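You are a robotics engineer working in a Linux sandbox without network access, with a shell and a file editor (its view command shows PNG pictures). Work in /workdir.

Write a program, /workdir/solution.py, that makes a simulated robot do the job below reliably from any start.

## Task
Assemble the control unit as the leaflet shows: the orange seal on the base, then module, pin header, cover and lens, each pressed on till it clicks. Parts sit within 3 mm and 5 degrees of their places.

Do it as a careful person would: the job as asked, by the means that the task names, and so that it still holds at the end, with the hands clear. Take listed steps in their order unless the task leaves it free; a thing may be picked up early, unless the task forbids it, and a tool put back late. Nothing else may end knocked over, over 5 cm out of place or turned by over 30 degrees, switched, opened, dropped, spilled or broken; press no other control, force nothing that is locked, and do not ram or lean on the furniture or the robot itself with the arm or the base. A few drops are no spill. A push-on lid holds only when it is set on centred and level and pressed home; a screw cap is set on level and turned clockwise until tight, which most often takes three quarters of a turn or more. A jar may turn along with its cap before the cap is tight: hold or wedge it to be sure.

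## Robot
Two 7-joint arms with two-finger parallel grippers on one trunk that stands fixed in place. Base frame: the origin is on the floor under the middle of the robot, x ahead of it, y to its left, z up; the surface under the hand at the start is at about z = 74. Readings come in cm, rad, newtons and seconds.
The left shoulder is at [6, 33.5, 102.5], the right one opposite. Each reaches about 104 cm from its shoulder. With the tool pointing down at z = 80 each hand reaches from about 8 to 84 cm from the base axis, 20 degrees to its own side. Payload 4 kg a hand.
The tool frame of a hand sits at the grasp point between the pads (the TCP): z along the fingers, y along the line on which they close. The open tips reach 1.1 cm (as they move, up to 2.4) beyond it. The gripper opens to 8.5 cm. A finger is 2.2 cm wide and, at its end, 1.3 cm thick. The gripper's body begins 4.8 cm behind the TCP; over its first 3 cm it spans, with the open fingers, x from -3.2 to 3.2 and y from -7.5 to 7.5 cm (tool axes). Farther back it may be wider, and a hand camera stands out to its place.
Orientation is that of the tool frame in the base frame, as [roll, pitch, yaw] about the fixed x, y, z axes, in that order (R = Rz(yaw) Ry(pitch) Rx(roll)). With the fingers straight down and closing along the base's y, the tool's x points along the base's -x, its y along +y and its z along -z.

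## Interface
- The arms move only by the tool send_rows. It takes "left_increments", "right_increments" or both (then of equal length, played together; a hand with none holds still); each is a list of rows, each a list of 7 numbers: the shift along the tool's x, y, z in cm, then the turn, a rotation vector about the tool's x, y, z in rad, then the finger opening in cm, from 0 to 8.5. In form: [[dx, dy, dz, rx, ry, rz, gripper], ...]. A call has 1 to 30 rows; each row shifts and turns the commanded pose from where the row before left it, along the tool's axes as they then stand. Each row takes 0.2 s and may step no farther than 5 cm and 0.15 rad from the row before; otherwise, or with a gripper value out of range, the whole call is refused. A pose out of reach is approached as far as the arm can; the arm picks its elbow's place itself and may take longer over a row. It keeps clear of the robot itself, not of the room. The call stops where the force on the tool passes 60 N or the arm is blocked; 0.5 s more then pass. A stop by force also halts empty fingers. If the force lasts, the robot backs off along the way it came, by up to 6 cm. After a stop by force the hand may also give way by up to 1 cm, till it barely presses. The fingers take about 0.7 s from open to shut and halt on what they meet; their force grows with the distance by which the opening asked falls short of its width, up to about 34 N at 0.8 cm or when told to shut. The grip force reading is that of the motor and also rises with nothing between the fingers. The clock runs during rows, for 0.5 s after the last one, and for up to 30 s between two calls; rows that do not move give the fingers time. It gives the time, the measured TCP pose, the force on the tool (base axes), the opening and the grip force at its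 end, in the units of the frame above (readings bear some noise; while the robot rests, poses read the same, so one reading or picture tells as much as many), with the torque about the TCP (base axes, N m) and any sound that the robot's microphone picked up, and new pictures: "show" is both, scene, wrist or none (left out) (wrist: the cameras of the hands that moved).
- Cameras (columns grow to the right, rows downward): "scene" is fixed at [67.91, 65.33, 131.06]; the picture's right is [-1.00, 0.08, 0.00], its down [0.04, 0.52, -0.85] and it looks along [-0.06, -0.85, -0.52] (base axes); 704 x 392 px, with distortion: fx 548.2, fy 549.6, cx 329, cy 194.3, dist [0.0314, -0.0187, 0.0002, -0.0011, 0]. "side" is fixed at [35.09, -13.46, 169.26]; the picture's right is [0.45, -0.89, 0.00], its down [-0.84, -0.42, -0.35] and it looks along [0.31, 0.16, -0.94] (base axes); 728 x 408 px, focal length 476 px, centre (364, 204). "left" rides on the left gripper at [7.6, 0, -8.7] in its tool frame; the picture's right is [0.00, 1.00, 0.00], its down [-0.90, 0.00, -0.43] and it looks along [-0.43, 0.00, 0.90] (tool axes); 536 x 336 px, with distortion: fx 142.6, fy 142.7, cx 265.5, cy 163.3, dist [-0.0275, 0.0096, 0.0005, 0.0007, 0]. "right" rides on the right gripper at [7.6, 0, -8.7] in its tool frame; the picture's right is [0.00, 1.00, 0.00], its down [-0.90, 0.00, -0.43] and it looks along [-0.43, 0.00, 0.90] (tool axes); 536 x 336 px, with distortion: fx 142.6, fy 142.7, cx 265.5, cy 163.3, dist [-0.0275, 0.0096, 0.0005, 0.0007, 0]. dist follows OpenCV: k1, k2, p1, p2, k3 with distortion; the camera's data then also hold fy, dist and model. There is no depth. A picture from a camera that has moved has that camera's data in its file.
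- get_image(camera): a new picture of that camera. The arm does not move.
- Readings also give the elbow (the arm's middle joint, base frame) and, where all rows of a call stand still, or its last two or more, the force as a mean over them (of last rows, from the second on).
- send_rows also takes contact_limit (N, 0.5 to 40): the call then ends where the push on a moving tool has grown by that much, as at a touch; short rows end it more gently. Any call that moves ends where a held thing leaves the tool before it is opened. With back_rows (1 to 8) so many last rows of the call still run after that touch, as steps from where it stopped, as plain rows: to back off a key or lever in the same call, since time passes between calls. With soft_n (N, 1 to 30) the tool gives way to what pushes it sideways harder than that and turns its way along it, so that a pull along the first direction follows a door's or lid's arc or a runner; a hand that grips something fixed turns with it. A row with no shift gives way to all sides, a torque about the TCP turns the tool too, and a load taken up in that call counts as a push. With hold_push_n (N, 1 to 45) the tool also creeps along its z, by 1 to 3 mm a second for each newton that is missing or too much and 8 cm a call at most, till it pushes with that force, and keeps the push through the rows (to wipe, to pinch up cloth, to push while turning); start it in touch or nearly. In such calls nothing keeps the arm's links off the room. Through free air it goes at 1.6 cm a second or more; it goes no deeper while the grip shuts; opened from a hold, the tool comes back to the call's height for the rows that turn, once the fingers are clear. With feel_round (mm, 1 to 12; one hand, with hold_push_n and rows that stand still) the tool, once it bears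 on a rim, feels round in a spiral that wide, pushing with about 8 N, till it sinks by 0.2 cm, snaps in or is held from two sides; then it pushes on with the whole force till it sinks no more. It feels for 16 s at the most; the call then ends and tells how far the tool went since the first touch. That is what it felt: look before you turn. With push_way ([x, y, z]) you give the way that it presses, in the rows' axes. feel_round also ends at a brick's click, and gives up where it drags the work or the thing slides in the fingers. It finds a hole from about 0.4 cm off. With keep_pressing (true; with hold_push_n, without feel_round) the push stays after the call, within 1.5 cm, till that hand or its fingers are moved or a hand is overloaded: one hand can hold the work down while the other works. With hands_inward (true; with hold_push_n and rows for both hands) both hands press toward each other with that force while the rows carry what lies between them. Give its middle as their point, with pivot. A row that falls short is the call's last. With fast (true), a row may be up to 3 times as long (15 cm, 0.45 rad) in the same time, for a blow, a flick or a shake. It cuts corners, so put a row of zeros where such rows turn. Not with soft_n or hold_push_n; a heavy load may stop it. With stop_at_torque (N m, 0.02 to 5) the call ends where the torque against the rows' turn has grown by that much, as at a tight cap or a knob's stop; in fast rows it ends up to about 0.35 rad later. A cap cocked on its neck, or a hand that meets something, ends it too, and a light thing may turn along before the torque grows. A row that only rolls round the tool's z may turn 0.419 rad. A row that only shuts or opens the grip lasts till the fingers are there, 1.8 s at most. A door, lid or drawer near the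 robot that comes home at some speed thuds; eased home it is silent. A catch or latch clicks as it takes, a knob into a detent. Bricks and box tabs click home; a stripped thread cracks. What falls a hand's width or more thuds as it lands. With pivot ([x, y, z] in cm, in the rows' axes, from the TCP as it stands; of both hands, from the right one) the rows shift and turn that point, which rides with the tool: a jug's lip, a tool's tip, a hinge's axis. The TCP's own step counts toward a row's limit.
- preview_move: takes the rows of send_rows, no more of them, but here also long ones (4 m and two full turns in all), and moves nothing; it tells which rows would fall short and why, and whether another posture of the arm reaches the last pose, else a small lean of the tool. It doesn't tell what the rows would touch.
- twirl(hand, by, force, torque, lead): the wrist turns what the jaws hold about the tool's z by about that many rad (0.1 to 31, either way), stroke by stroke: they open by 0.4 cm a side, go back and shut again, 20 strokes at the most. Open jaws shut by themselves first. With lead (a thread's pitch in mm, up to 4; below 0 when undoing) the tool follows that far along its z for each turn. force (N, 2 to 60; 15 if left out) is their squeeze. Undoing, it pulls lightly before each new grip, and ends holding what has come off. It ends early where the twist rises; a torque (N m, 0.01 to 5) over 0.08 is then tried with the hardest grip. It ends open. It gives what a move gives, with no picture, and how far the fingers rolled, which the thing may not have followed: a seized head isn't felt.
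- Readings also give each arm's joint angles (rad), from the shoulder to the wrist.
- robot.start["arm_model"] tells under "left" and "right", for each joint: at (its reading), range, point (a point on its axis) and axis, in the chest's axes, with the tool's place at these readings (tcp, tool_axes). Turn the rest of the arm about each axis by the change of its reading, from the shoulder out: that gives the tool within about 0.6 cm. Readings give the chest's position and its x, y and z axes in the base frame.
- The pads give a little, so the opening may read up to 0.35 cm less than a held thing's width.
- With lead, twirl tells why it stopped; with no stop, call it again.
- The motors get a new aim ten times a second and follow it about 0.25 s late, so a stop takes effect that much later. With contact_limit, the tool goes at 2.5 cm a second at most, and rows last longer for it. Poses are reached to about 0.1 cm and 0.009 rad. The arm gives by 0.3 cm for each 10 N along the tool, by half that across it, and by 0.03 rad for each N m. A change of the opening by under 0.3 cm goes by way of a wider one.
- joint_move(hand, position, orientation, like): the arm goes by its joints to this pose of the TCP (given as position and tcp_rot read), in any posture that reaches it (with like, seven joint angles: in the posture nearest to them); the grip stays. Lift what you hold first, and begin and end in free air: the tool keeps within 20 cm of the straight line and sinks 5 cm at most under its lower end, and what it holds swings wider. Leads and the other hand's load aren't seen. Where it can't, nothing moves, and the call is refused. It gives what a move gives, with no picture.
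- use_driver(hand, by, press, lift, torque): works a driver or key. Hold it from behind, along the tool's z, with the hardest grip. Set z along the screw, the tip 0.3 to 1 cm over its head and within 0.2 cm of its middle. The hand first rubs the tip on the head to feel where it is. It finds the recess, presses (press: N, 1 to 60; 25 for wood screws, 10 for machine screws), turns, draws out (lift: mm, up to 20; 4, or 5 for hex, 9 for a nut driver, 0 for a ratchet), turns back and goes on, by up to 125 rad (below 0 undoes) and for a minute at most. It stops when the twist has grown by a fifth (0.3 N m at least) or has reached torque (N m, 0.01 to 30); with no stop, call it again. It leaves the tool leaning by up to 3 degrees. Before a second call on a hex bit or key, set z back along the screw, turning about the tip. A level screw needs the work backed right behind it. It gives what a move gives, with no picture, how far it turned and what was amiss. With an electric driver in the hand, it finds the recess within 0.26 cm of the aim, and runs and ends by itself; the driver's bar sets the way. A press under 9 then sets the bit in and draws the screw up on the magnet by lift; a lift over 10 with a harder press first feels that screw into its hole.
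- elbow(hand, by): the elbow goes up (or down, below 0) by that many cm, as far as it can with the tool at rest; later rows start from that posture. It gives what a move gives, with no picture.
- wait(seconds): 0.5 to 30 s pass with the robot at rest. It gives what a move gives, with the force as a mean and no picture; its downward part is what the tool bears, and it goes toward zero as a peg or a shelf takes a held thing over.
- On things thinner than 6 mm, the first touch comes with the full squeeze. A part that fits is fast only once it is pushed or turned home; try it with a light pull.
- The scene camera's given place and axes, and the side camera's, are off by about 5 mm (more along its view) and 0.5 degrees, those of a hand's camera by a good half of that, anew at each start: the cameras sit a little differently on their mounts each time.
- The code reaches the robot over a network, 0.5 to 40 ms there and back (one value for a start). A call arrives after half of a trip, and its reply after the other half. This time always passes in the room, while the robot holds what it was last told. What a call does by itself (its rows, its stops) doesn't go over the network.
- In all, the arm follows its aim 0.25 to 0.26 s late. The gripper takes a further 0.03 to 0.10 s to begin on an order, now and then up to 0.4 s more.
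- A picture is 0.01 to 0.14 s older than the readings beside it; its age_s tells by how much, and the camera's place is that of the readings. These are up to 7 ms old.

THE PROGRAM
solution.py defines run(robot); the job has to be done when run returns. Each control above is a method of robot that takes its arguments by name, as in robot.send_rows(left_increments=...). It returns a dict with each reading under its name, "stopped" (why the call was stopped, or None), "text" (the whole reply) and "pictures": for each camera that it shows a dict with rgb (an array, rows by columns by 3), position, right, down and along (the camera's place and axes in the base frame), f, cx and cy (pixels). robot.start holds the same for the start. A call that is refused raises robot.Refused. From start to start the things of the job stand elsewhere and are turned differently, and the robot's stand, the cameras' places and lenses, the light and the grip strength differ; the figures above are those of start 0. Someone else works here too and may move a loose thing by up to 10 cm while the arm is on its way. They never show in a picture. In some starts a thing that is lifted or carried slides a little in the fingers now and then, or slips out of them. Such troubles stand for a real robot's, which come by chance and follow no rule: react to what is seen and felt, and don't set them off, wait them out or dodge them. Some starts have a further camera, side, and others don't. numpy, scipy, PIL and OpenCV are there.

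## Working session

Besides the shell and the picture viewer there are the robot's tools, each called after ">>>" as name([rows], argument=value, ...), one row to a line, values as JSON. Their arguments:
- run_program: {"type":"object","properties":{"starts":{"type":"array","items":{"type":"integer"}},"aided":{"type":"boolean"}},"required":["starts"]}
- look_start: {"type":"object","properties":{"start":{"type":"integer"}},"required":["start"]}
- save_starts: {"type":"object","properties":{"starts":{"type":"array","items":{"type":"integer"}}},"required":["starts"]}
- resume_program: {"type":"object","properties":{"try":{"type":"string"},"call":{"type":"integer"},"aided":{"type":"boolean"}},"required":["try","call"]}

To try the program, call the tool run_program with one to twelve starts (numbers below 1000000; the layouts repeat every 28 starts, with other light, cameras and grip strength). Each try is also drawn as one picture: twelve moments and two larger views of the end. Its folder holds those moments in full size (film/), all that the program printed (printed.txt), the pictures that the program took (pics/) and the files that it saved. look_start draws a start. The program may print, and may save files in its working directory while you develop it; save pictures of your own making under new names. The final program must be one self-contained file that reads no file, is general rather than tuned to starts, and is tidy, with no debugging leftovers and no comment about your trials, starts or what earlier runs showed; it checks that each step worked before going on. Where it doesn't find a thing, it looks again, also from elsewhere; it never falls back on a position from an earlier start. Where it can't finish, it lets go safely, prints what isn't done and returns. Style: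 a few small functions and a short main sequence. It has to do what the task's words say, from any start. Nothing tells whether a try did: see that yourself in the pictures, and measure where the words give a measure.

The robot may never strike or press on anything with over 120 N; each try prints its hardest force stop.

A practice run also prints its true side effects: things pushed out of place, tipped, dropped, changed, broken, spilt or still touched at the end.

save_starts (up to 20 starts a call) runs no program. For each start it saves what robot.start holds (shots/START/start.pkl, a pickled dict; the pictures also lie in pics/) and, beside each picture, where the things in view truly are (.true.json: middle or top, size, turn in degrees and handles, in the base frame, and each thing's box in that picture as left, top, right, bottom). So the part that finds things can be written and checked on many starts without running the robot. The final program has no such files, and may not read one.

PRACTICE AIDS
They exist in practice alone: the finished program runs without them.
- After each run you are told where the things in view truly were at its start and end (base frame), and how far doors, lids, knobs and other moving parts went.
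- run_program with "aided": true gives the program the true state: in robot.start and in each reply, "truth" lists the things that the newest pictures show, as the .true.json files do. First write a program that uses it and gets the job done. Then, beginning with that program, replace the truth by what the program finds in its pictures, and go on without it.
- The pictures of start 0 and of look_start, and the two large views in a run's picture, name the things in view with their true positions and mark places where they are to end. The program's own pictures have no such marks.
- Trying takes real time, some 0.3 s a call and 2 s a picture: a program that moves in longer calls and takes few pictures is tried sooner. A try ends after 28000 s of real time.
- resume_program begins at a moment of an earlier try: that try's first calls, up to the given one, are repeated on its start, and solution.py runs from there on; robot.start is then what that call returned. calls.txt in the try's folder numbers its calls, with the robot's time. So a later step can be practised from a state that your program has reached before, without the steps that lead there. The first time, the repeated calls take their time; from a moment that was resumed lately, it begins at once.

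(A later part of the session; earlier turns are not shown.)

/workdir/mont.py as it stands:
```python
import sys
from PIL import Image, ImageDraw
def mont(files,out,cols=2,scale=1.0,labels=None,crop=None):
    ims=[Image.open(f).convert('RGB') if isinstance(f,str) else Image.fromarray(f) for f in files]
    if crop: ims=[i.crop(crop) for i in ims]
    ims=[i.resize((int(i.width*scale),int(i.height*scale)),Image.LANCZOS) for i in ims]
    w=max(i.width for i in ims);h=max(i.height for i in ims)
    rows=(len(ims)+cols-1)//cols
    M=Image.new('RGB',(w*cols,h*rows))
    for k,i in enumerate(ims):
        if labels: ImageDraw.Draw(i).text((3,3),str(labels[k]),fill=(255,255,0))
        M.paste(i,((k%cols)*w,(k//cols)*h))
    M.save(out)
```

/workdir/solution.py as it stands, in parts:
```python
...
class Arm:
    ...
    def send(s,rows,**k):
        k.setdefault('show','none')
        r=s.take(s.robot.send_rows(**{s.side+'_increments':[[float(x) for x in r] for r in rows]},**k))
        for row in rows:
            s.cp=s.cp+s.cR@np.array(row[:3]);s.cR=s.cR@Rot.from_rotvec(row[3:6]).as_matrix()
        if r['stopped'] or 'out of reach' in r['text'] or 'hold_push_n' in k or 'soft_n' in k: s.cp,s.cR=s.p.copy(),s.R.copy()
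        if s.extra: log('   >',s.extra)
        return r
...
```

View /tmp/a.png

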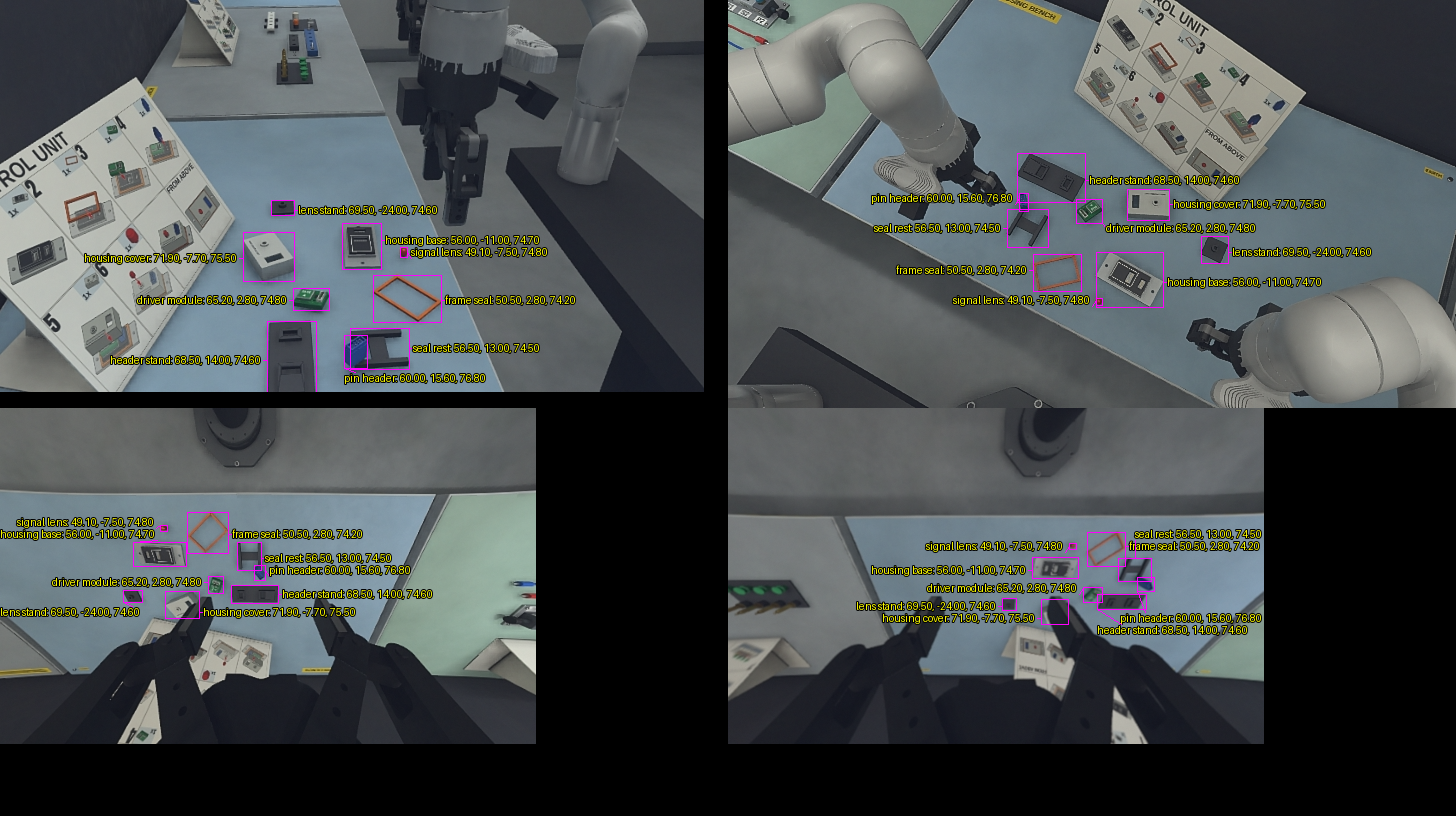

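View /tmp/b.png

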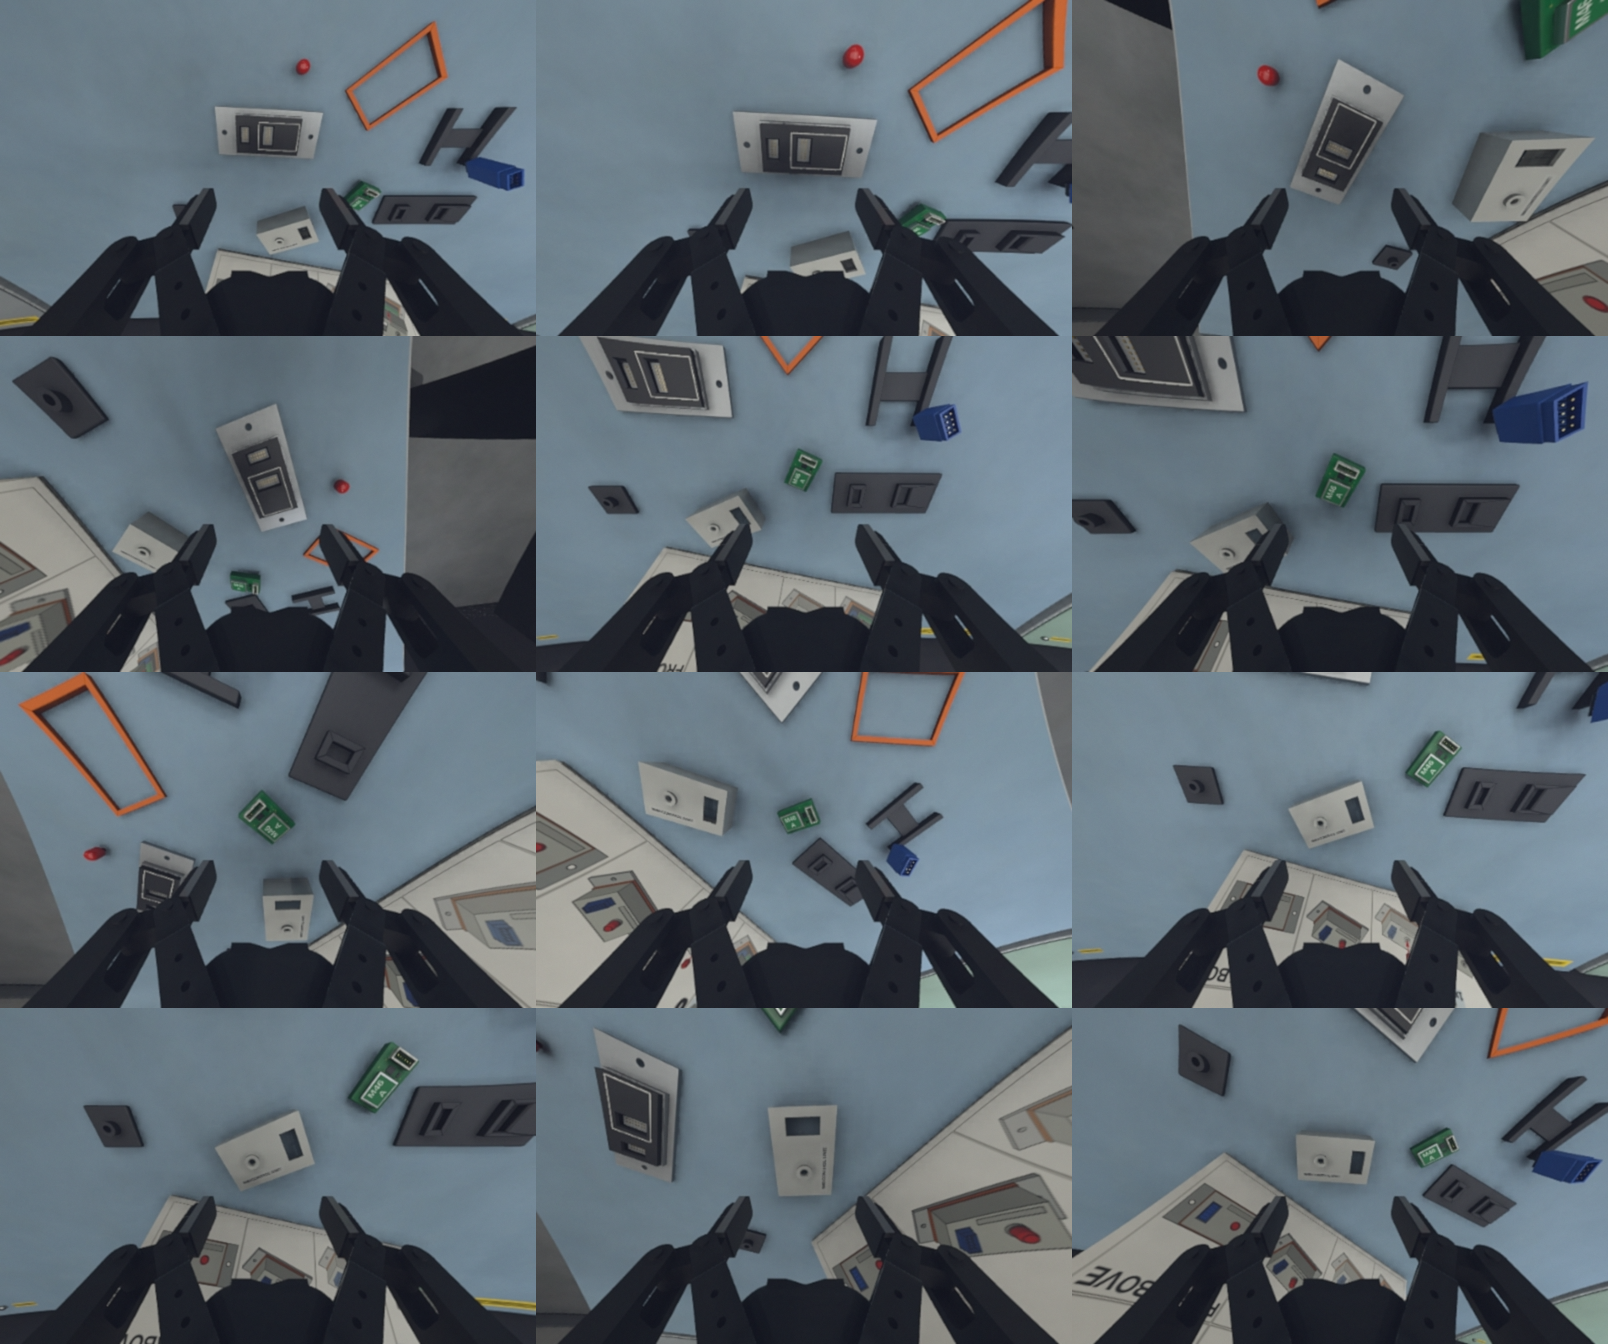

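```bash
cd /workdir; python -c "
import pickle,numpy as np
st=pickle.load(open('shots/0/start.pkl','rb'))
for h in ('left','right'):
    m=st['arm_model'][h]
    print(h,{k:v for k,v in m.items() if k!='joints'})
    for j in m.get('joints',[]): print('  ',j)
print(st.keys())
import json
for s in range(28):
    st=pickle.load(open(f'shots/{s}/start.pkl','rb'))
    p=st['pictures']['left'];q=st['pictures']['right']
    print(s,p['f'],p['cx'],p['cy'],p['dist'],q['f'],q['cx'],q['dist'][0],p['rgb'].shape,st['left_tcp_rot'],st['right_tcp_rot']) if s%4==0 else 0
"
```

```text
left {'at': [-0.03229, 0.50911, -0.60301, 1.372, 0.28728, 1.34774, 2.56738], 'range': [[-3.05433, 3.05433], [-2.19911, 2.19911], [-3.05433, 3.05433], [0.03491, 2.53073], [-3.05433, 3.05433], [-2.04204, 2.04204], [-3.05433, 3.05433]], 'point': [[6.0, 33.0, -12.84], [5.98, 33.54, 0.0], [16.21, 34.51, 18.37], [26.16, 34.3, 36.92], [42.93, 22.73, 32.48], [51.6, 17.1, 30.14], [51.59, 17.08, 13.39]], 'axis': [[0.0, 0.0, -1.0], [-0.0323, 0.9995, 0.0], [0.4872, 0.0158, 0.8732], [0.4683, 0.8392, -0.2764], [0.8188, -0.5297, -0.2211], [0.5432, 0.8396, -0.0001], [0.0, -0.0001, -1.0]], 'slides': [False, False, False, False, False, False, False], 'tcp': [51.59, 17.08, -0.81], 'tool_axes': [[-1.0, 0.0001, 0.0], [0.0001, 1.0, -0.0001], [0.0, -0.0001, -1.0]]}
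right {'at': [-0.74089, 0.63478, -1.46852, 1.55753, 0.63198, 1.52001, 2.4014], 'range': [[-3.05433, 3.05433], [-2.19911, 2.19911], [-3.05433, 3.05433], [0.03491, 2.53073], [-3.05433, 3.05433], [-2.04204, 2.04204], [-3.05433, 3.05433]], 'point': [[6.0, -33.0, -12.84], [5.64, -33.4, 0.0], [14.41, -42.29, 16.94], [23.28, -50.31, 34.26], [38.33, -35.89, 33.59], [46.13, -28.75, 33.06], [46.13, -28.73, 16.32]], 'axis': [[0.0, 0.0, 1.0], [0.675, 0.7378, 0.0], [-0.4375, 0.4002, -0.8052], [-0.5221, 0.6161, 0.5898], [-0.7379, -0.6731, 0.0499], [-0.6739, 0.7388, -0.0002], [-0.0007, -0.0003, 1.0]], 'slides': [False, False, False, False, False, False, False], 'tcp': [46.14, -28.73, 2.11], 'tool_axes': [[-1.0, 0.0007, -0.0007], [0.0007, 1.0, 0.0003], [0.0007, 0.0003, -1.0]]}
dict_keys(['stopped', 'text', 'time_s', 'left_position', 'left_tcp_rot', 'left_ft_force', 'left_torque', 'left_opening', 'left_gripper_force', 'left_joint angles', 'left_elbow', 'right_position', 'right_tcp_rot', 'right_ft_force', 'right_torque', 'right_opening', 'right_gripper_force', 'right_joint angles', 'right_elbow', 'chest position', 'chest axes', 'pictures', 'arm_model'])
0 142.6 265.5 163.3 [-0.0275  0.0096  0.0005  0.0007  0.    ] 142.6 265.5 -0.0275 (336, 536, 3) [3.141, 0.0, 3.141] [3.142, 0.0, 3.14]
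4 142.6 265.5 163.3 [-0.0275  0.0096  0.0005  0.0007  0.    ] 142.6 265.5 -0.0275 (336, 536, 3) [-3.142, 0.0, -3.142] [-3.141, 0.001, 3.14]
8 142.6 265.5 163.3 [-0.0275  0.0096  0.0005  0.0007  0.    ] 142.6 265.5 -0.0275 (336, 536, 3) [3.141, 0.0, -3.141] [-3.141, 0.0, 3.14]
12 142.6 265.5 163.3 [-0.0275  0.0096  0.0005  0.0007  0.    ] 142.6 265.5 -0.0275 (336, 536, 3) [-3.14, 0.0, -3.142] [-3.141, 0.0, 3.14]
16 142.6 265.5 163.3 [-0.0275  0.0096  0.0005  0.0007  0.    ] 142.6 265.5 -0.0275 (336, 536, 3) [-3.141, 0.0, -3.141] [3.142, 0.0, 3.141]
20 142.6 265.5 163.3 [-0.0275  0.0096  0.0005  0.0007  0.    ] 142.6 265.5 -0.0275 (336, 536, 3) [3.141, 0.0, -3.142] [-3.141, 0.002, 3.14]
24 142.6 265.5 163.3 [-0.0275  0.0096  0.0005  0.0007  0.    ] 142.6 265.5 -0.0275 (336, 536, 3) [3.141, 0.0, -3.141] [3.142, 0.0, 3.141]
```

```bash
mkdir -p /workdir/src && cd /workdir && cat > src/a_motion.py <<'EOF'
"""Assemble the control unit: seal, module, pin header, cover and lens onto the base.

Lengths are in cm, angles in rad, and poses are 4 x 4 matrices in the robot's base frame.
"""
import itertools
from dataclasses import dataclass

import cv2
import numpy as np
from scipy import ndimage
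from scipy.spatial.transform import Rotation

# ---------------------------------------------------------------- geometry

UP = np.array([0., 0., 1.])
FINGERS_DOWN = np.diag([1., -1., -1., 1.])


def pose(shift=(0, 0, 0), turn=(0, 0, 0)):
    """A pose from a shift and a rotation vector."""
    matrix = np.eye(4)
    matrix[:3, :3] = Rotation.from_rotvec(turn).as_matrix()
    matrix[:3, 3] = shift
    return matrix


def apply(matrix, points):
    return points @ np.swapaxes(matrix[..., :3, :3], -1, -2) + matrix[..., None, :3, 3]


def between(start, goal):
    """The shift and the rotation vector from one pose to another, in the first one's axes."""
    step = np.linalg.inv(start) @ goal
    return step[:3, 3], Rotation.from_matrix(step[:3, :3]).as_rotvec()


def raised(matrix, by):
    return pose(by * UP) @ matrix


def tool_pose(point, heading, lean=(0, 0, 0)):
    """Fingers down with the camera toward the heading, then leant by a rotation vector."""
    return pose(point, lean) @ pose(turn=heading * UP) @ FINGERS_DOWN


def heading_of(tool):
    return np.arctan2(tool[..., 1, 0] + tool[..., 0, 1], tool[..., 0, 0] - tool[..., 1, 1])


def lean_of(tool):
    upright = tool_pose((0, 0, 0), heading_of(tool))
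    return Rotation.from_matrix(tool[:3, :3] @ upright[:3, :3].T).as_rotvec()


# ---------------------------------------------------------------- the hands

WIDE = 8.5                  # full opening
REACH = 72.0                # from the shoulder to the wrist's centre, with a margin
WRIST = 31.0                # from the wrist's centre to the TCP
ROLL_RANGE = np.radians([-150, 210])


def fingertip(opening):
    """How far the fingertips reach beyond the TCP."""
    return np.interp(opening, [0, 1, 3, 4, 5.5, 6.5, 7.5, 8.5], [2.39, 2.44, 2.36, 2.25, 2.0, 1.77, 1.46, 1.1])


class Hand:
    """One arm. Every move is worked out from the measured pose."""

    def __init__(self, robot, side):
        self.robot, self.side = robot, side
        self.sign = 1 if side == "left" else -1
        self.shoulder = np.array([6, 33.5 * self.sign, 102.5])
        self.home = tool_pose((36, 46 * self.sign, 98), -2.0 * self.sign)
        self.mount = np.eye(4)          # correction of the camera's given pose
        self.grip = WIDE                # the opening asked for
        self.read(robot.start)

    def read(self, reply):
        self.reply = reply
        self.tool = pose(reply[f"{self.side}_position"])
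        self.tool[:3, :3] = Rotation.from_euler("xyz", reply[f"{self.side}_tcp_rot"]).as_matrix()
        self.opening = reply[f"{self.side}_opening"]

    def stretch(self, tool):
        """The vector from the shoulder to the wrist's centre."""
        return tool[..., :3, 3] - WRIST * tool[..., :3, 2] - self.shoulder

    def bearing(self, tool):
        arm = self.stretch(tool)
        return np.arctan2(arm[..., 1], arm[..., 0])

    def roll(self, tool):
        """About the angle of the last joint, which cannot turn through its stop."""
        angle = self.sign * (self.bearing(tool) - heading_of(tool))
        return (angle - ROLL_RANGE[0]) % (2 * np.pi) + ROLL_RANGE[0]

    def rows(self, start, goal, step, turn):
        """Rows along a straight line, turning the way that the last joint allows."""
        ends = [np.r_[t[:3, 3], self.bearing(t) - self.sign * self.roll(t), lean_of(t)] for t in (start, goal)]
        change = ends[1] - ends[0]
        count = 1 + int(max(np.linalg.norm(change[:3]) / step, np.linalg.norm(change[3:]) / turn))
        tools = [tool_pose(v[:3], v[3], v[4:]) for v in np.linspace(*ends, count + 1)]
        return [[*np.concatenate(between(a, b)).tolist(), float(self.grip)] for a, b in itertools.pairwise(tools)]

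    def send(self, rows, **options):
        """Play rows; True if they all ran."""
        for first in range(0, len(rows), 30):
            self.read(self.robot.send_rows(**{f"{self.side}_increments": rows[first:first + 30]}, show="none", **options))
            if self.reply["stopped"] or "out of reach" in self.reply["text"]:
                return False
        return True

    def move(self, goal, step=4.5, turn=0.13, **options):
        return self.send(self.rows(self.tool, goal, step, turn), **options)

    def settle(self, goal, tolerance=0.05):
        """Take out what the arm's friction leaves of the way to the goal."""
        for _ in range(5):
            shift, turn = between(self.tool, goal)
            if np.abs(shift).max() < tolerance and np.abs(turn).max() < tolerance / 8:
                break
            self.move(self.tool @ pose(0.8 * shift, 0.8 * turn))

    def set_grip(self, opening):
        self.grip = opening
        return self.send([[0, 0, 0, 0, 0, 0, float(opening)]] * 4)

    def picture(self):
        self.send([[0, 0, 0, 0, 0, 0, float(self.grip)]])
        return self.robot.get_image(camera=self.side)["pictures"][self.side]

    def facing(self, point, roll, distance):
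        """A pose that points at a point from a distance, leant as far as the reach demands."""
        outward = np.r_[(point - self.shoulder)[:2], 0]
        heading = np.arctan2(outward[1], outward[0]) - self.sign * roll
        axis = np.cross(outward, UP) / np.linalg.norm(outward)
        for lean in np.arange(0, 0.7, 0.05):
            tool = tool_pose(point, heading, lean * axis) @ pose((0, 0, -distance - 6 * lean))
            if np.linalg.norm(self.stretch(tool)) < REACH:
                break
        return tool
EOF
cat > dev/devlib.py <<'EOF'

# ---- dev only
import pickle
np.set_printoptions(precision=2, suppress=True, linewidth=170)
_LOG = open('log.txt', 'w')
def log(*a): print(*a, file=_LOG, flush=True)
def things(r):
    t = r.get('truth')
    if isinstance(t, dict): t = t.get('things', t)
    return {x['name']: x for x in t} if t else {}
EOF
cat > dev/c1.py <<'EOF'
def run(robot):
    L, R = Hand(robot, 'left'), Hand(robot, 'right')
    D = []; T = things(robot.start)
    def snap(H, tag):
        H.send([[0, 0, 0, 0, 0, 0, float(H.grip)]])
        r = robot.get_image(camera=H.side); p = dict(r['pictures'][H.side]); T.update(things(r))
        p['rgb'] = cv2.imencode('.png', p['rgb'])[1]
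        D.append(dict(tag=tag, side=H.side, tool=H.tool.copy(), pic=p, truth=dict(T), q=H.reply[H.side + '_joint angles'], opening=H.opening))
        log(tag, H.side, H.tool[:3, 3], 'roll', np.degrees(H.roll(H.tool)).round(), 'q7', np.degrees(H.reply[H.side + '_joint angles'][6]).round(), 'stretch', np.linalg.norm(H.stretch(H.tool)).round(1), 'lean', np.degrees(np.linalg.norm(lean_of(H.tool))).round())
    def go(H, g, **k):
        if not H.move(g, **k): log('   SHORT', H.side, g[:3, 3], np.degrees(H.roll(g)).round(), H.reply['stopped'], [l for l in H.reply['text'].split('\n') if 'reach' in l])
    for H in (L, R): go(H, H.home)
    for H in (L, R):
        s = H.sign
        for x, y, hd in ((57, 18, -2.9), (62, 29, 1.57), (63, 14, 0)):
            if hd == 1.57: continue
            go(H, tool_pose((x, y * s, 94), hd * s)); snap(H, 'survey')
        go(H, tool_pose((62, 29 * s, 94), 1.3 * s)); snap(H, 'survey')
        go(H, H.home)
    for H in (L, R):
        c = np.array(T['housing base']['centre'])
        go(H, raised(H.facing(c, 2.6, 7), 3))
        for roll, d in ((2.6, 6.5), (1.3, 10), (0, 6.5), (-1.5, 6.5)):
            go(H, H.facing(c, roll, d)); snap(H, 'housing base')
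        for n in ('frame seal', 'driver module', 'pin header', 'housing cover', 'signal lens'):
            c = np.array(T[n]['centre'])
            if (c[1] > 0) != (H is L): continue
            d = max(81.3 - c[2], 5.5)
            rolls = (2.4, 0.6, -1.2) if H.roll(H.tool) > .6 else (-1.2, .6, 2.4)
            go(H, raised(H.tool, 2)); go(H, raised(H.facing(c, rolls[0], d), 2))
            for roll in rolls:
                go(H, H.facing(c, roll, d)); snap(H, n)
        go(H, raised(H.tool, 4)); go(H, H.home)
    pickle.dump(D, open('views.pkl', 'wb'))
EOF
cat src/a_motion.py dev/devlib.py dev/c1.py > solution.py; python -c "
import solution as S,pickle,numpy as np
class R: start=pickle.load(open('shots/0/start.pkl','rb'))
for s in ('left','right'):
    H=S.Hand(R,s);print(np.degrees(H.roll(H.tool)),np.degrees(H.roll(H.home)),len(H.rows(H.tool,H.home,4.5,.13)))
    for x,y,hd in ((57,18,-2.9),(63,14,0),(62,29,1.3)): print(np.degrees(H.roll(S.tool_pose((x,y*H.sign,94),hd*H.sign))),np.linalg.norm(H.stretch(S.tool_pose((x,y*H.sign,94),hd*H.sign))))
    t=H.facing(np.array([82,0,75.]),1,6);print(t,np.degrees(H.roll(t)),np.linalg.norm(H.stretch(t)))
"; rm -f log.txt
```

```text
160.21420223049907 137.21142397420508 9
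149.25260248930306 57.857583772570386
-18.886087369709298 64.30785333067806
-79.0787666982734 60.518592184551025
[[ 0.13 -0.94  0.31 79.46]
 [-0.97 -0.18 -0.14  1.12]
 [ 0.19 -0.29 -0.94 82.61]
 [ 0.    0.    0.    1.  ]] 57.29577951308232 70.25726144434925
173.1140674992963 137.21142397420508 9
149.25260248930306 57.857583772570386
-18.886087369709298 64.30785333067806
-79.0787666982734 60.518592184551025
[[ 0.13  0.94  0.31 79.46]
 [ 0.97 -0.18  0.14 -1.12]
 [ 0.19  0.29 -0.94 82.61]
 [ 0.    0.    0.    1.  ]] 57.29577951308232 70.25726144434925
```

>>> run_program(starts=[23,13], aided=true)

```text
start 23: the program ran to its end; ended at 148 s after 107 calls; force stops 0; side effects: none; picture: runs/010_start23/film.png
truly, at the start (base frame, cm): housing base middle [66.9, -15.5, 74.7], turned 80.0 degrees; frame seal middle [77.8, 36.2, 74.2], turned -172.0 degrees; driver module middle [58.5, 11.4, 74.8], turned -178.0 degrees; pin header middle [82.8, -0.2, 75.8], turned -152.0 degrees; housing cover middle [61.7, 2.6, 75.5], turned 32.0 degrees; signal lens middle [75.4, -22.5, 74.8], turned 12.0 degrees; seal rest middle [66.5, 23.0, 74.5], turned -90.0 degrees
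truly, at the end (base frame, cm): housing base middle [66.9, -15.5, 74.7], turned 80.0 degrees; frame seal middle [77.8, 36.2, 74.2], turned -172.0 degrees; driver module middle [58.5, 11.4, 74.8], turned -178.0 degrees; pin header middle [82.8, -0.2, 75.8], turned -152.0 degrees; housing cover middle [61.7, 2.6, 75.5], turned 32.0 degrees; signal lens middle [75.4, -22.5, 74.8], turned 12.0 degrees; seal rest middle [66.5, 23.0, 74.5], turned -90.0 degrees

start 13: the program ran to its end; ended at 145 s after 107 calls; force stops 0; side effects: none; picture: runs/010_start13/film.png
truly, at the start (base frame, cm): housing base middle [57.6, -7.2, 74.7], turned 12.0 degrees; frame seal middle [52.7, -21.2, 74.2], turned 76.0 degrees; driver module middle [70.3, 23.1, 74.8], turned -179.0 degrees; pin header middle [70.0, 1.6, 74.7], turned 93.0 degrees; housing cover middle [60.5, -34.7, 75.5], turned -140.0 degrees; signal lens middle [50.8, 5.8, 74.8], turned -143.0 degrees; seal rest middle [51.5, 13.0, 74.5], turned -90.0 degrees; header stand middle [68.3, 11.2, 74.6], turned -84.0 degrees; lens stand middle [64.5, -24.0, 74.6], turned -90.0 degrees
truly, at the end (base frame, cm): housing base middle [51.5, -1.4, 74.7], turned 17.0 degrees; frame seal middle [52.7, -21.2, 74.2], turned 76.0 degrees; driver module middle [70.3, 23.1, 74.8], turned -179.0 degrees; pin header middle [70.0, 1.6, 74.7], turned 93.0 degrees; housing cover middle [60.5, -34.7, 75.5], turned -140.0 degrees; signal lens middle [50.8, 5.8, 74.8], turned -143.0 degrees; lens stand middle [64.5, -24.0, 74.6], turned -90.0 degrees; seal rest middle [51.5, 13.0, 74.5], turned -90.0 degrees
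```

```bash
cd /workdir; cat runs/010_start23/log.txt; python -c "
import pickle,cv2
from mont import mont
D=pickle.load(open('runs/010_start23/views.pkl','rb'))
mont([cv2.imdecode(d['pic']['rgb'],1) for d in D[:6]],'/tmp/a.png',3,1.0)
D=pickle.load(open('runs/010_start13/views.pkl','rb'))
for d in D: print(d['tag'][:6],d['truth']['housing base']['centre'],end='; ')
"
```

```text
survey left [57.09 17.95 93.79] roll 149.0 q7 133.0 stretch 57.9 lean 0.0
survey left [62.98 14.07 94.14] roll -19.0 q7 -16.0 stretch 64.2 lean 0.0
survey left [62.05 29.08 93.87] roll -79.0 q7 -67.0 stretch 60.5 lean 0.0
survey right [ 57.04 -17.92  93.84] roll 149.0 q7 119.0 stretch 57.8 lean 0.0
survey right [ 63.09 -14.11  93.99] roll -19.0 q7 -27.0 stretch 64.4 lean 0.0
survey right [ 61.97 -29.04  94.06] roll -79.0 q7 -80.0 stretch 60.4 lean 0.0
housing base left [ 65.73 -14.59  82.25] roll 149.0 q7 141.0 stretch 71.2 lean 12.0
housing base left [ 65.23 -14.15  85.72] roll 75.0 q7 70.0 stretch 71.1 lean 12.0
housing base left [ 65.65 -14.52  82.26] roll -0.0 q7 -1.0 stretch 71.2 lean 11.0
housing base left [ 65.67 -14.56  82.19] roll -86.0 q7 -83.0 stretch 71.1 lean 12.0
frame seal left [77.52 36.22 81.6 ] roll -69.0 q7 -66.0 stretch 70.8 lean 3.0
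frame seal left [77.39 36.01 81.49] roll 34.0 q7 33.0 stretch 70.6 lean 3.0
frame seal left [77.5  36.22 81.64] roll 138.0 q7 132.0 stretch 70.7 lean 3.0
driver module left [58.58 11.44 81.25] roll 138.0 q7 122.0 stretch 57.9 lean 1.0
driver module left [58.57 11.36 81.25] roll 34.0 q7 35.0 stretch 57.9 lean 0.0
driver module left [58.45 11.43 81.22] roll -68.0 q7 -50.0 stretch 57.6 lean 1.0
housing cover left [61.72  2.62 81.3 ] roll -69.0 q7 -55.0 stretch 64.4 lean 0.0
housing cover left [61.81  2.68 81.38] roll 34.0 q7 36.0 stretch 64.4 lean 0.0
housing cover left [61.66  2.61 81.15] roll 137.0 q7 127.0 stretch 64.4 lean 0.0
housing base right [ 66.95 -15.47  81.29] roll 149.0 q7 128.0 stretch 64.3 lean 0.0
housing base right [ 66.86 -15.52  84.67] roll 75.0 q7 61.0 stretch 64.7 lean 0.0
housing base right [ 66.83 -15.54  81.18] roll -0.0 q7 -7.0 stretch 64.3 lean 0.0
housing base right [ 66.97 -15.53  81.17] roll -86.0 q7 -83.0 stretch 64.2 lean 0.0
pin header right [80.35 -1.26 82.92] roll -69.0 q7 -68.0 stretch 70.9 lean 20.0
pin header right [80.39 -1.14 82.88] roll 35.0 q7 31.0 stretch 71.2 lean 20.0
pin header right [80.44 -1.22 82.94] roll 137.0 q7 130.0 stretch 71.2 lean 20.0
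signal lens right [ 75.44 -22.63  81.25] roll 137.0 q7 130.0 stretch 71.0 lean 0.0
signal lens right [ 75.39 -22.53  81.28] roll 35.0 q7 32.0 stretch 70.9 lean 0.0
signal lens right [ 75.42 -22.58  81.28] roll -69.0 q7 -68.0 stretch 70.9 lean 0.0
survey [57.6, -7.2, 74.7]; survey [57.6, -7.2, 74.7]; survey [57.6, -7.2, 74.7]; survey [57.6, -7.2, 74.7]; survey [57.6, -7.2, 74.7]; survey [57.6, -7.2, 74.7]; housin [51.5, -1.4, 74.7]; housin [51.5, -1.4, 74.7]; housin [51.5, -1.4, 74.7]; housin [51.5, -1.4, 74.7]; driver [51.5, -1.4, 74.7]; driver [51.5, -1.4, 74.7]; driver [51.5, -1.4, 74.7]; pin he [51.5, -1.4, 74.7]; pin he [51.5, -1.4, 74.7]; pin he [51.5, -1.4, 74.7]; signal [51.5, -1.4, 74.7]; signal [51.5, -1.4, 74.7]; signal [51.5, -1.4, 74.7]; housin [51.5, -1.4, 74.7]; housin [51.5, -1.4, 74.7]; housin [51.5, -1.4, 74.7]; housin [51.5, -1.4, 74.7]; frame  [51.5, -1.4, 74.7]; frame  [51.5, -1.4, 74.7]; frame  [51.5, -1.4, 74.7]; housin [51.5, -1.4, 74.7]; housin [51.5, -1.4, 74.7]; housin [51.5, -1.4, 74.7]; 
```

View /tmp/a.png

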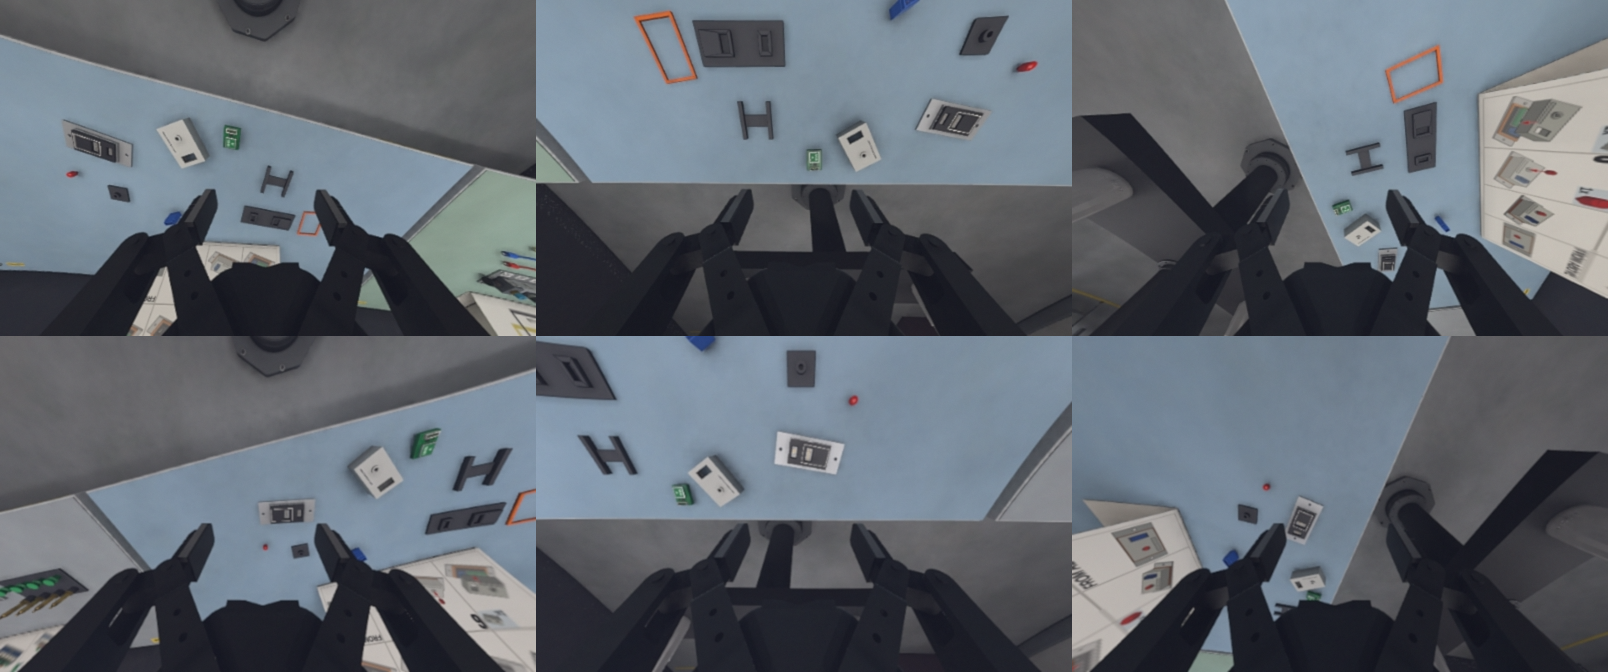

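>>> run_program(starts=[0,1,2,3,4,5,8,9,12,15,19,24], aided=true)

```text
start 0: the program ran to its end; ended at 148 s after 107 calls; force stops 0; side effects: none; picture: runs/011_start0/film.png
truly, at the start (base frame, cm): housing base middle [56.0, -11.0, 74.7], turned -93.0 degrees; frame seal middle [50.5, 2.8, 74.2], turned 130.0 degrees; driver module middle [65.2, 2.8, 74.8], turned 156.0 degrees; pin header middle [60.0, 15.6, 76.8], turned 126.0 degrees; housing cover middle [71.9, -7.7, 75.5], turned 113.0 degrees; signal lens middle [49.1, -7.5, 74.8], turned -137.0 degrees; seal rest middle [56.5, 13.0, 74.5], turned -90.0 degrees; header stand middle [68.5, 14.0, 74.6], turned -90.0 degrees; lens stand middle [69.5, -24.0, 74.6], turned -90.0 degrees
truly, at the end (base frame, cm): housing base middle [56.0, -11.0, 74.7], turned -93.0 degrees; frame seal middle [50.5, 2.8, 74.2], turned 130.0 degrees; driver module middle [65.2, 2.8, 74.8], turned 156.0 degrees; pin header middle [60.0, 15.6, 76.8], turned 126.0 degrees; housing cover middle [71.9, -7.7, 75.5], turned 113.0 degrees; signal lens middle [49.1, -7.5, 74.8], turned -137.0 degrees

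start 1: the program ran to its end; ended at 145 s after 107 calls; force stops 0; side effects: none; picture: runs/011_start1/film.png
truly, at the start (base frame, cm): housing base middle [56.8, -9.0, 74.7], turned -112.0 degrees; frame seal middle [59.3, 22.5, 74.9], turned -87.0 degrees; driver module middle [63.3, 4.7, 74.8], turned -54.0 degrees; pin header middle [73.2, 2.5, 75.8], turned -35.0 degrees; housing cover middle [48.2, 7.1, 75.5], turned -139.0 degrees; signal lens middle [68.4, -5.3, 74.8], turned 40.0 degrees; seal rest middle [55.7, 24.7, 74.5], turned -96.0 degrees; header stand middle [68.5, 24.0, 74.6], turned -90.0 degrees; lens stand middle [69.5, -14.0, 74.6], turned -90.0 degrees
truly, at the end (base frame, cm): housing base middle [56.8, -9.0, 74.7], turned -112.0 degrees; frame seal middle [59.3, 22.5, 74.9], turned -87.0 degrees; driver module middle [63.3, 4.7, 74.8], turned -54.0 degrees; pin header middle [73.2, 2.5, 75.8], turned -35.0 degrees; housing cover middle [48.2, 7.1, 75.5], turned -139.0 degrees; signal lens middle [68.4, -5.3, 74.8], turned 40.0 degrees; seal rest middle [55.7, 24.7, 74.5], turned -96.0 degrees

start 2: the program ran to its end; ended at 145 s after 107 calls; force stops 0; side effects: none; picture: runs/011_start2/film.png
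truly, at the start (base frame, cm): housing base middle [48.8, 6.2, 74.7], turned 42.0 degrees; frame seal middle [67.8, 26.2, 74.5], turned 86.0 degrees; driver module middle [65.3, 16.2, 75.0], turned -89.0 degrees; pin header middle [53.9, -9.1, 75.8], turned -119.0 degrees; housing cover middle [67.6, -30.9, 75.5], turned 52.0 degrees; signal lens middle [66.3, -12.0, 74.8], turned -106.0 degrees; seal rest middle [51.5, 18.0, 74.5], turned -90.0 degrees; header stand middle [62.1, 24.3, 74.6], turned -81.0 degrees; lens stand middle [64.5, -19.0, 74.6], turned -90.0 degrees
truly, at the end (base frame, cm): housing base middle [48.8, 6.2, 74.7], turned 42.0 degrees; frame seal middle [67.8, 26.2, 74.5], turned 86.0 degrees; driver module middle [65.3, 16.2, 75.0], turned -89.0 degrees; pin header middle [53.9, -9.1, 75.8], turned -119.0 degrees; housing cover middle [67.6, -30.9, 75.5], turned 52.0 degrees; signal lens middle [66.3, -12.0, 74.8], turned -106.0 degrees; seal rest middle [51.5, 18.0, 74.5], turned -90.0 degrees; header stand middle [62.1, 24.3, 74.6], turned -81.0 degrees

start 3: the program ran to its end; ended at 111 s after 107 calls; force stops 0; side effects: none; picture: runs/011_start3/film.png
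truly, at the start (base frame, cm): housing base middle [45.8, -23.9, 74.7], turned 1.0 degrees; frame seal middle [49.8, 25.7, 74.2], turned 60.0 degrees; driver module middle [49.0, 2.2, 74.8], turned -27.0 degrees; pin header middle [50.4, -4.5, 75.8], turned -6.0 degrees; housing cover middle [57.8, -11.3, 75.5], turned 158.0 degrees; signal lens middle [69.7, -25.7, 74.8], turned 97.0 degrees; seal rest middle [51.5, 13.0, 74.5], turned -90.0 degrees; header stand middle [63.5, 14.0, 74.6], turned -90.0 degrees; lens stand middle [64.5, -24.0, 74.6], turned -90.0 degrees; control unit leaflet middle [89.2, 0.0, 87.3], turned -88.0 degrees
truly, at the end (base frame, cm): housing base middle [45.8, -23.9, 74.7], turned 1.0 degrees; frame seal middle [49.8, 25.7, 74.2], turned 60.0 degrees; driver module middle [49.0, 2.2, 74.8], turned -27.0 degrees; pin header middle [50.4, -4.5, 75.8], turned -6.0 degrees; housing cover middle [57.8, -11.3, 75.5], turned 158.0 degrees; signal lens middle [69.7, -25.7, 74.8], turned 97.0 degrees; lens stand middle [64.5, -24.0, 74.6], turned -90.0 degrees; seal rest middle [51.5, 13.0, 74.5], turned -90.0 degrees

start 4: the program ran to its end; ended at 148 s after 107 calls; force stops 0; side effects: none; picture: runs/011_start4/film.png
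truly, at the start (base frame, cm): housing base middle [71.0, -6.4, 74.7], turned -118.0 degrees; frame seal middle [57.7, 26.0, 74.2], turned -121.0 degrees; driver module middle [72.2, 5.0, 75.3], turned -10.0 degrees; pin header middle [58.2, -1.5, 75.8], turned 111.0 degrees; housing cover middle [54.5, -28.5, 75.5], turned -47.0 degrees; signal lens middle [57.8, -17.1, 74.8], turned -1.0 degrees; seal rest middle [56.5, 8.0, 74.5], turned -90.0 degrees; lens stand middle [69.5, -29.0, 74.6], turned -90.0 degrees; header stand middle [68.5, 9.0, 74.6], turned -90.0 degrees
truly, at the end (base frame, cm): housing base middle [71.0, -6.4, 74.7], turned -118.0 degrees; frame seal middle [57.7, 26.0, 74.2], turned -121.0 degrees; driver module middle [72.2, 5.0, 75.3], turned -10.0 degrees; pin header middle [58.2, -1.5, 75.8], turned 111.0 degrees; housing cover middle [54.5, -28.5, 75.5], turned -47.0 degrees; signal lens middle [57.8, -17.1, 74.8], turned -1.0 degrees; lens stand middle [69.5, -29.0, 74.6], turned -90.0 degrees

start 5: the program ran to its end; ended at 106 s after 107 calls; force stops 0; side effects: none; picture: runs/011_start5/film.png
truly, at the start (base frame, cm): housing base middle [49.5, -6.7, 74.7], turned -93.0 degrees; frame seal middle [65.2, 20.4, 74.9], turned 131.0 degrees; driver module middle [64.3, -0.2, 74.8], turned 85.0 degrees; pin header middle [73.3, -5.3, 75.8], turned 83.0 degrees; housing cover middle [55.4, -29.9, 75.5], turned -94.0 degrees; signal lens middle [59.7, -1.7, 74.8], turned 159.0 degrees; seal rest middle [56.5, 18.0, 74.5], turned -90.0 degrees; lens stand middle [69.5, -19.0, 74.6], turned -90.0 degrees; header stand middle [71.0, 16.5, 74.6], turned -81.0 degrees
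truly, at the end (base frame, cm): housing base middle [49.5, -6.7, 74.7], turned -93.0 degrees; frame seal middle [65.2, 20.4, 74.9], turned 131.0 degrees; driver module middle [64.3, -0.2, 74.8], turned 85.0 degrees; pin header middle [73.3, -5.3, 75.8], turned 83.0 degrees; housing cover middle [54.9, -36.1, 75.5], turned -94.0 degrees; signal lens middle [59.7, -1.7, 74.8], turned 159.0 degrees; seal rest middle [56.5, 18.0, 74.5], turned -90.0 degrees

start 8: the program ran to its end; ended at 148 s after 107 calls; force stops 0; side effects: none; picture: runs/011_start8/film.png
truly, at the start (base frame, cm): housing base middle [58.6, -24.5, 74.7], turned 10.0 degrees; frame seal middle [60.3, 13.6, 75.1], turned -36.0 degrees; driver module middle [61.3, 28.8, 74.8], turned -139.0 degrees; pin header middle [60.9, -7.8, 75.8], turned -112.0 degrees; housing cover middle [67.5, -5.4, 75.5], turned -99.0 degrees; signal lens middle [74.2, -3.9, 74.8], turned 152.0 degrees; seal rest middle [56.6, 14.5, 74.5], turned -92.0 degrees; header stand middle [73.5, 14.0, 74.6], turned -90.0 degrees; lens stand middle [74.5, -24.0, 74.6], turned -90.0 degrees
truly, at the end (base frame, cm): housing base middle [61.1, -15.9, 74.7], turned 19.0 degrees; frame seal middle [60.3, 13.6, 75.1], turned -36.0 degrees; driver module middle [61.3, 28.8, 74.8], turned -139.0 degrees; pin header middle [60.9, -7.8, 75.8], turned -112.0 degrees; housing cover middle [67.5, -5.4, 75.5], turned -99.0 degrees; signal lens middle [74.2, -3.9, 74.8], turned 152.0 degrees; seal rest middle [56.6, 14.5, 74.5], turned -92.0 degrees

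start 9: the program ran to its end; ended at 143 s after 107 calls; force stops 0; side effects: none; picture: runs/011_start9/film.png
truly, at the start (base frame, cm): housing base middle [52.9, 10.5, 74.7], turned -59.0 degrees; frame seal middle [53.1, 24.8, 74.2], turned -81.0 degrees; driver module middle [64.6, 7.3, 74.8], turned 107.0 degrees; pin header middle [73.0, 40.8, 75.8], turned 112.0 degrees; housing cover middle [77.9, 1.8, 75.5], turned 17.0 degrees; signal lens middle [56.7, -3.8, 74.8], turned -3.0 degrees; seal rest middle [61.5, 28.0, 74.5], turned -90.0 degrees; header stand middle [73.5, 29.0, 74.6], turned -90.0 degrees; lens stand middle [74.5, -9.0, 74.6], turned -90.0 degrees
truly, at the end (base frame, cm): housing base middle [52.9, 10.5, 74.7], turned -59.0 degrees; frame seal middle [53.1, 24.8, 74.2], turned -81.0 degrees; driver module middle [64.6, 7.3, 74.8], turned 107.0 degrees; pin header middle [73.0, 40.8, 75.8], turned 112.0 degrees; housing cover middle [77.9, 1.8, 75.5], turned 17.0 degrees; signal lens middle [56.7, -3.8, 74.8], turned -3.0 degrees; seal rest middle [61.5, 28.0, 74.5], turned -90.0 degrees

start 12: the program ran to its end; ended at 142 s after 107 calls; force stops 0; side effects: none; picture: runs/011_start12/film.png
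truly, at the start (base frame, cm): housing base middle [65.7, -7.7, 74.7], turned 5.0 degrees; frame seal middle [62.3, -17.2, 74.2], turned -157.0 degrees; driver module middle [72.1, 12.0, 75.4], turned 32.0 degrees; pin header middle [76.2, 0.1, 75.8], turned -173.0 degrees; housing cover middle [51.0, -2.4, 75.5], turned -140.0 degrees; signal lens middle [62.7, -34.9, 74.8], turned -161.0 degrees; seal rest middle [56.5, 8.0, 74.5], turned -90.0 degrees; header stand middle [68.9, 12.3, 74.6], turned -109.0 degrees; lens stand middle [69.5, -29.0, 74.6], turned -90.0 degrees
truly, at the end (base frame, cm): housing base middle [65.7, -7.7, 74.7], turned 5.0 degrees; frame seal middle [62.3, -17.2, 74.2], turned -157.0 degrees; driver module middle [72.1, 12.0, 75.4], turned 32.0 degrees; pin header middle [76.2, 0.1, 75.8], turned -173.0 degrees; housing cover middle [51.0, -2.4, 75.5], turned -140.0 degrees; signal lens middle [62.7, -34.9, 74.8], turned -161.0 degrees; lens stand middle [69.5, -29.0, 74.6], turned -90.0 degrees

start 15: the program ran to its end; ended at 145 s after 107 calls; force stops 0; side effects: none; picture: runs/011_start15/film.png
truly, at the start (base frame, cm): housing base middle [57.3, -5.2, 74.7], turned 135.0 degrees; frame seal middle [48.6, 18.2, 74.2], turned -151.0 degrees; driver module middle [69.7, 19.8, 75.3], turned -13.0 degrees; pin header middle [60.2, 30.6, 75.8], turned -127.0 degrees; housing cover middle [60.5, 10.9, 75.5], turned -123.0 degrees; signal lens middle [57.3, -15.2, 74.8], turned 164.0 degrees; seal rest middle [56.5, 23.0, 74.5], turned -90.0 degrees; header stand middle [72.7, 19.3, 74.6], turned -95.0 degrees; lens stand middle [69.5, -14.0, 74.6], turned -90.0 degrees
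truly, at the end (base frame, cm): housing base middle [57.3, -5.2, 74.7], turned 135.0 degrees; frame seal middle [48.6, 18.2, 74.2], turned -151.0 degrees; driver module middle [69.7, 19.8, 75.3], turned -13.0 degrees; pin header middle [60.2, 30.6, 75.8], turned -127.0 degrees; housing cover middle [60.5, 10.9, 75.5], turned -123.0 degrees; signal lens middle [57.3, -15.2, 74.8], turned 164.0 degrees; seal rest middle [56.5, 23.0, 74.5], turned -90.0 degrees

start 19: the program ran to its end; ended at 108 s after 107 calls; force stops 0; side effects: none; picture: runs/011_start19/film.png
truly, at the start (base frame, cm): housing base middle [66.2, 0.8, 74.7], turned 90.0 degrees; frame seal middle [61.0, 27.6, 75.0], turned -107.0 degrees; driver module middle [72.8, 25.1, 75.7], turned -105.0 degrees; pin header middle [72.1, 4.8, 75.8], turned -172.0 degrees; housing cover middle [55.0, 12.1, 75.5], turned -81.0 degrees; signal lens middle [75.4, 1.5, 74.8], turned -115.0 degrees; seal rest middle [61.5, 23.0, 74.5], turned -90.0 degrees; header stand middle [73.4, 24.0, 74.6], turned -87.0 degrees; lens stand middle [74.5, -14.0, 74.6], turned -90.0 degrees
truly, at the end (base frame, cm): housing base middle [66.2, 0.8, 74.7], turned 90.0 degrees; frame seal middle [61.0, 27.6, 75.0], turned -107.0 degrees; driver module middle [72.8, 25.1, 75.7], turned -105.0 degrees; pin header middle [72.1, 4.8, 75.8], turned -172.0 degrees; housing cover middle [55.0, 12.1, 75.5], turned -81.0 degrees; signal lens middle [75.4, 1.5, 74.8], turned -115.0 degrees; seal rest middle [61.5, 23.0, 74.5], turned -90.0 degrees

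start 24: the program ran to its end; ended at 144 s after 107 calls; force stops 0; side effects: none; picture: runs/011_start24/film.png
truly, at the start (base frame, cm): housing base middle [61.6, -21.9, 74.7], turned -86.0 degrees; frame seal middle [54.2, 2.2, 74.2], turned -43.0 degrees; driver module middle [47.7, 23.7, 75.2], turned 134.0 degrees; pin header middle [66.1, 15.9, 76.4], turned -87.0 degrees; housing cover middle [67.8, -0.9, 75.5], turned 33.0 degrees; signal lens middle [64.2, -10.6, 74.8], turned -60.0 degrees; lens stand middle [69.5, -14.0, 74.6], turned -90.0 degrees; seal rest middle [52.4, 25.3, 74.5], turned -121.0 degrees; header stand middle [68.3, 14.8, 74.6], turned -121.0 degrees
truly, at the end (base frame, cm): housing base middle [61.6, -21.9, 74.7], turned -86.0 degrees; frame seal middle [54.2, 2.2, 74.2], turned -43.0 degrees; driver module middle [47.7, 23.7, 75.2], turned 134.0 degrees; pin header middle [66.1, 15.9, 76.4], turned -87.0 degrees; housing cover middle [62.1, -6.2, 75.5], turned 33.0 degrees; signal lens middle [64.2, -10.6, 74.8], turned -60.0 degrees; seal rest middle [52.4, 25.3, 74.5], turned -121.0 degrees
```

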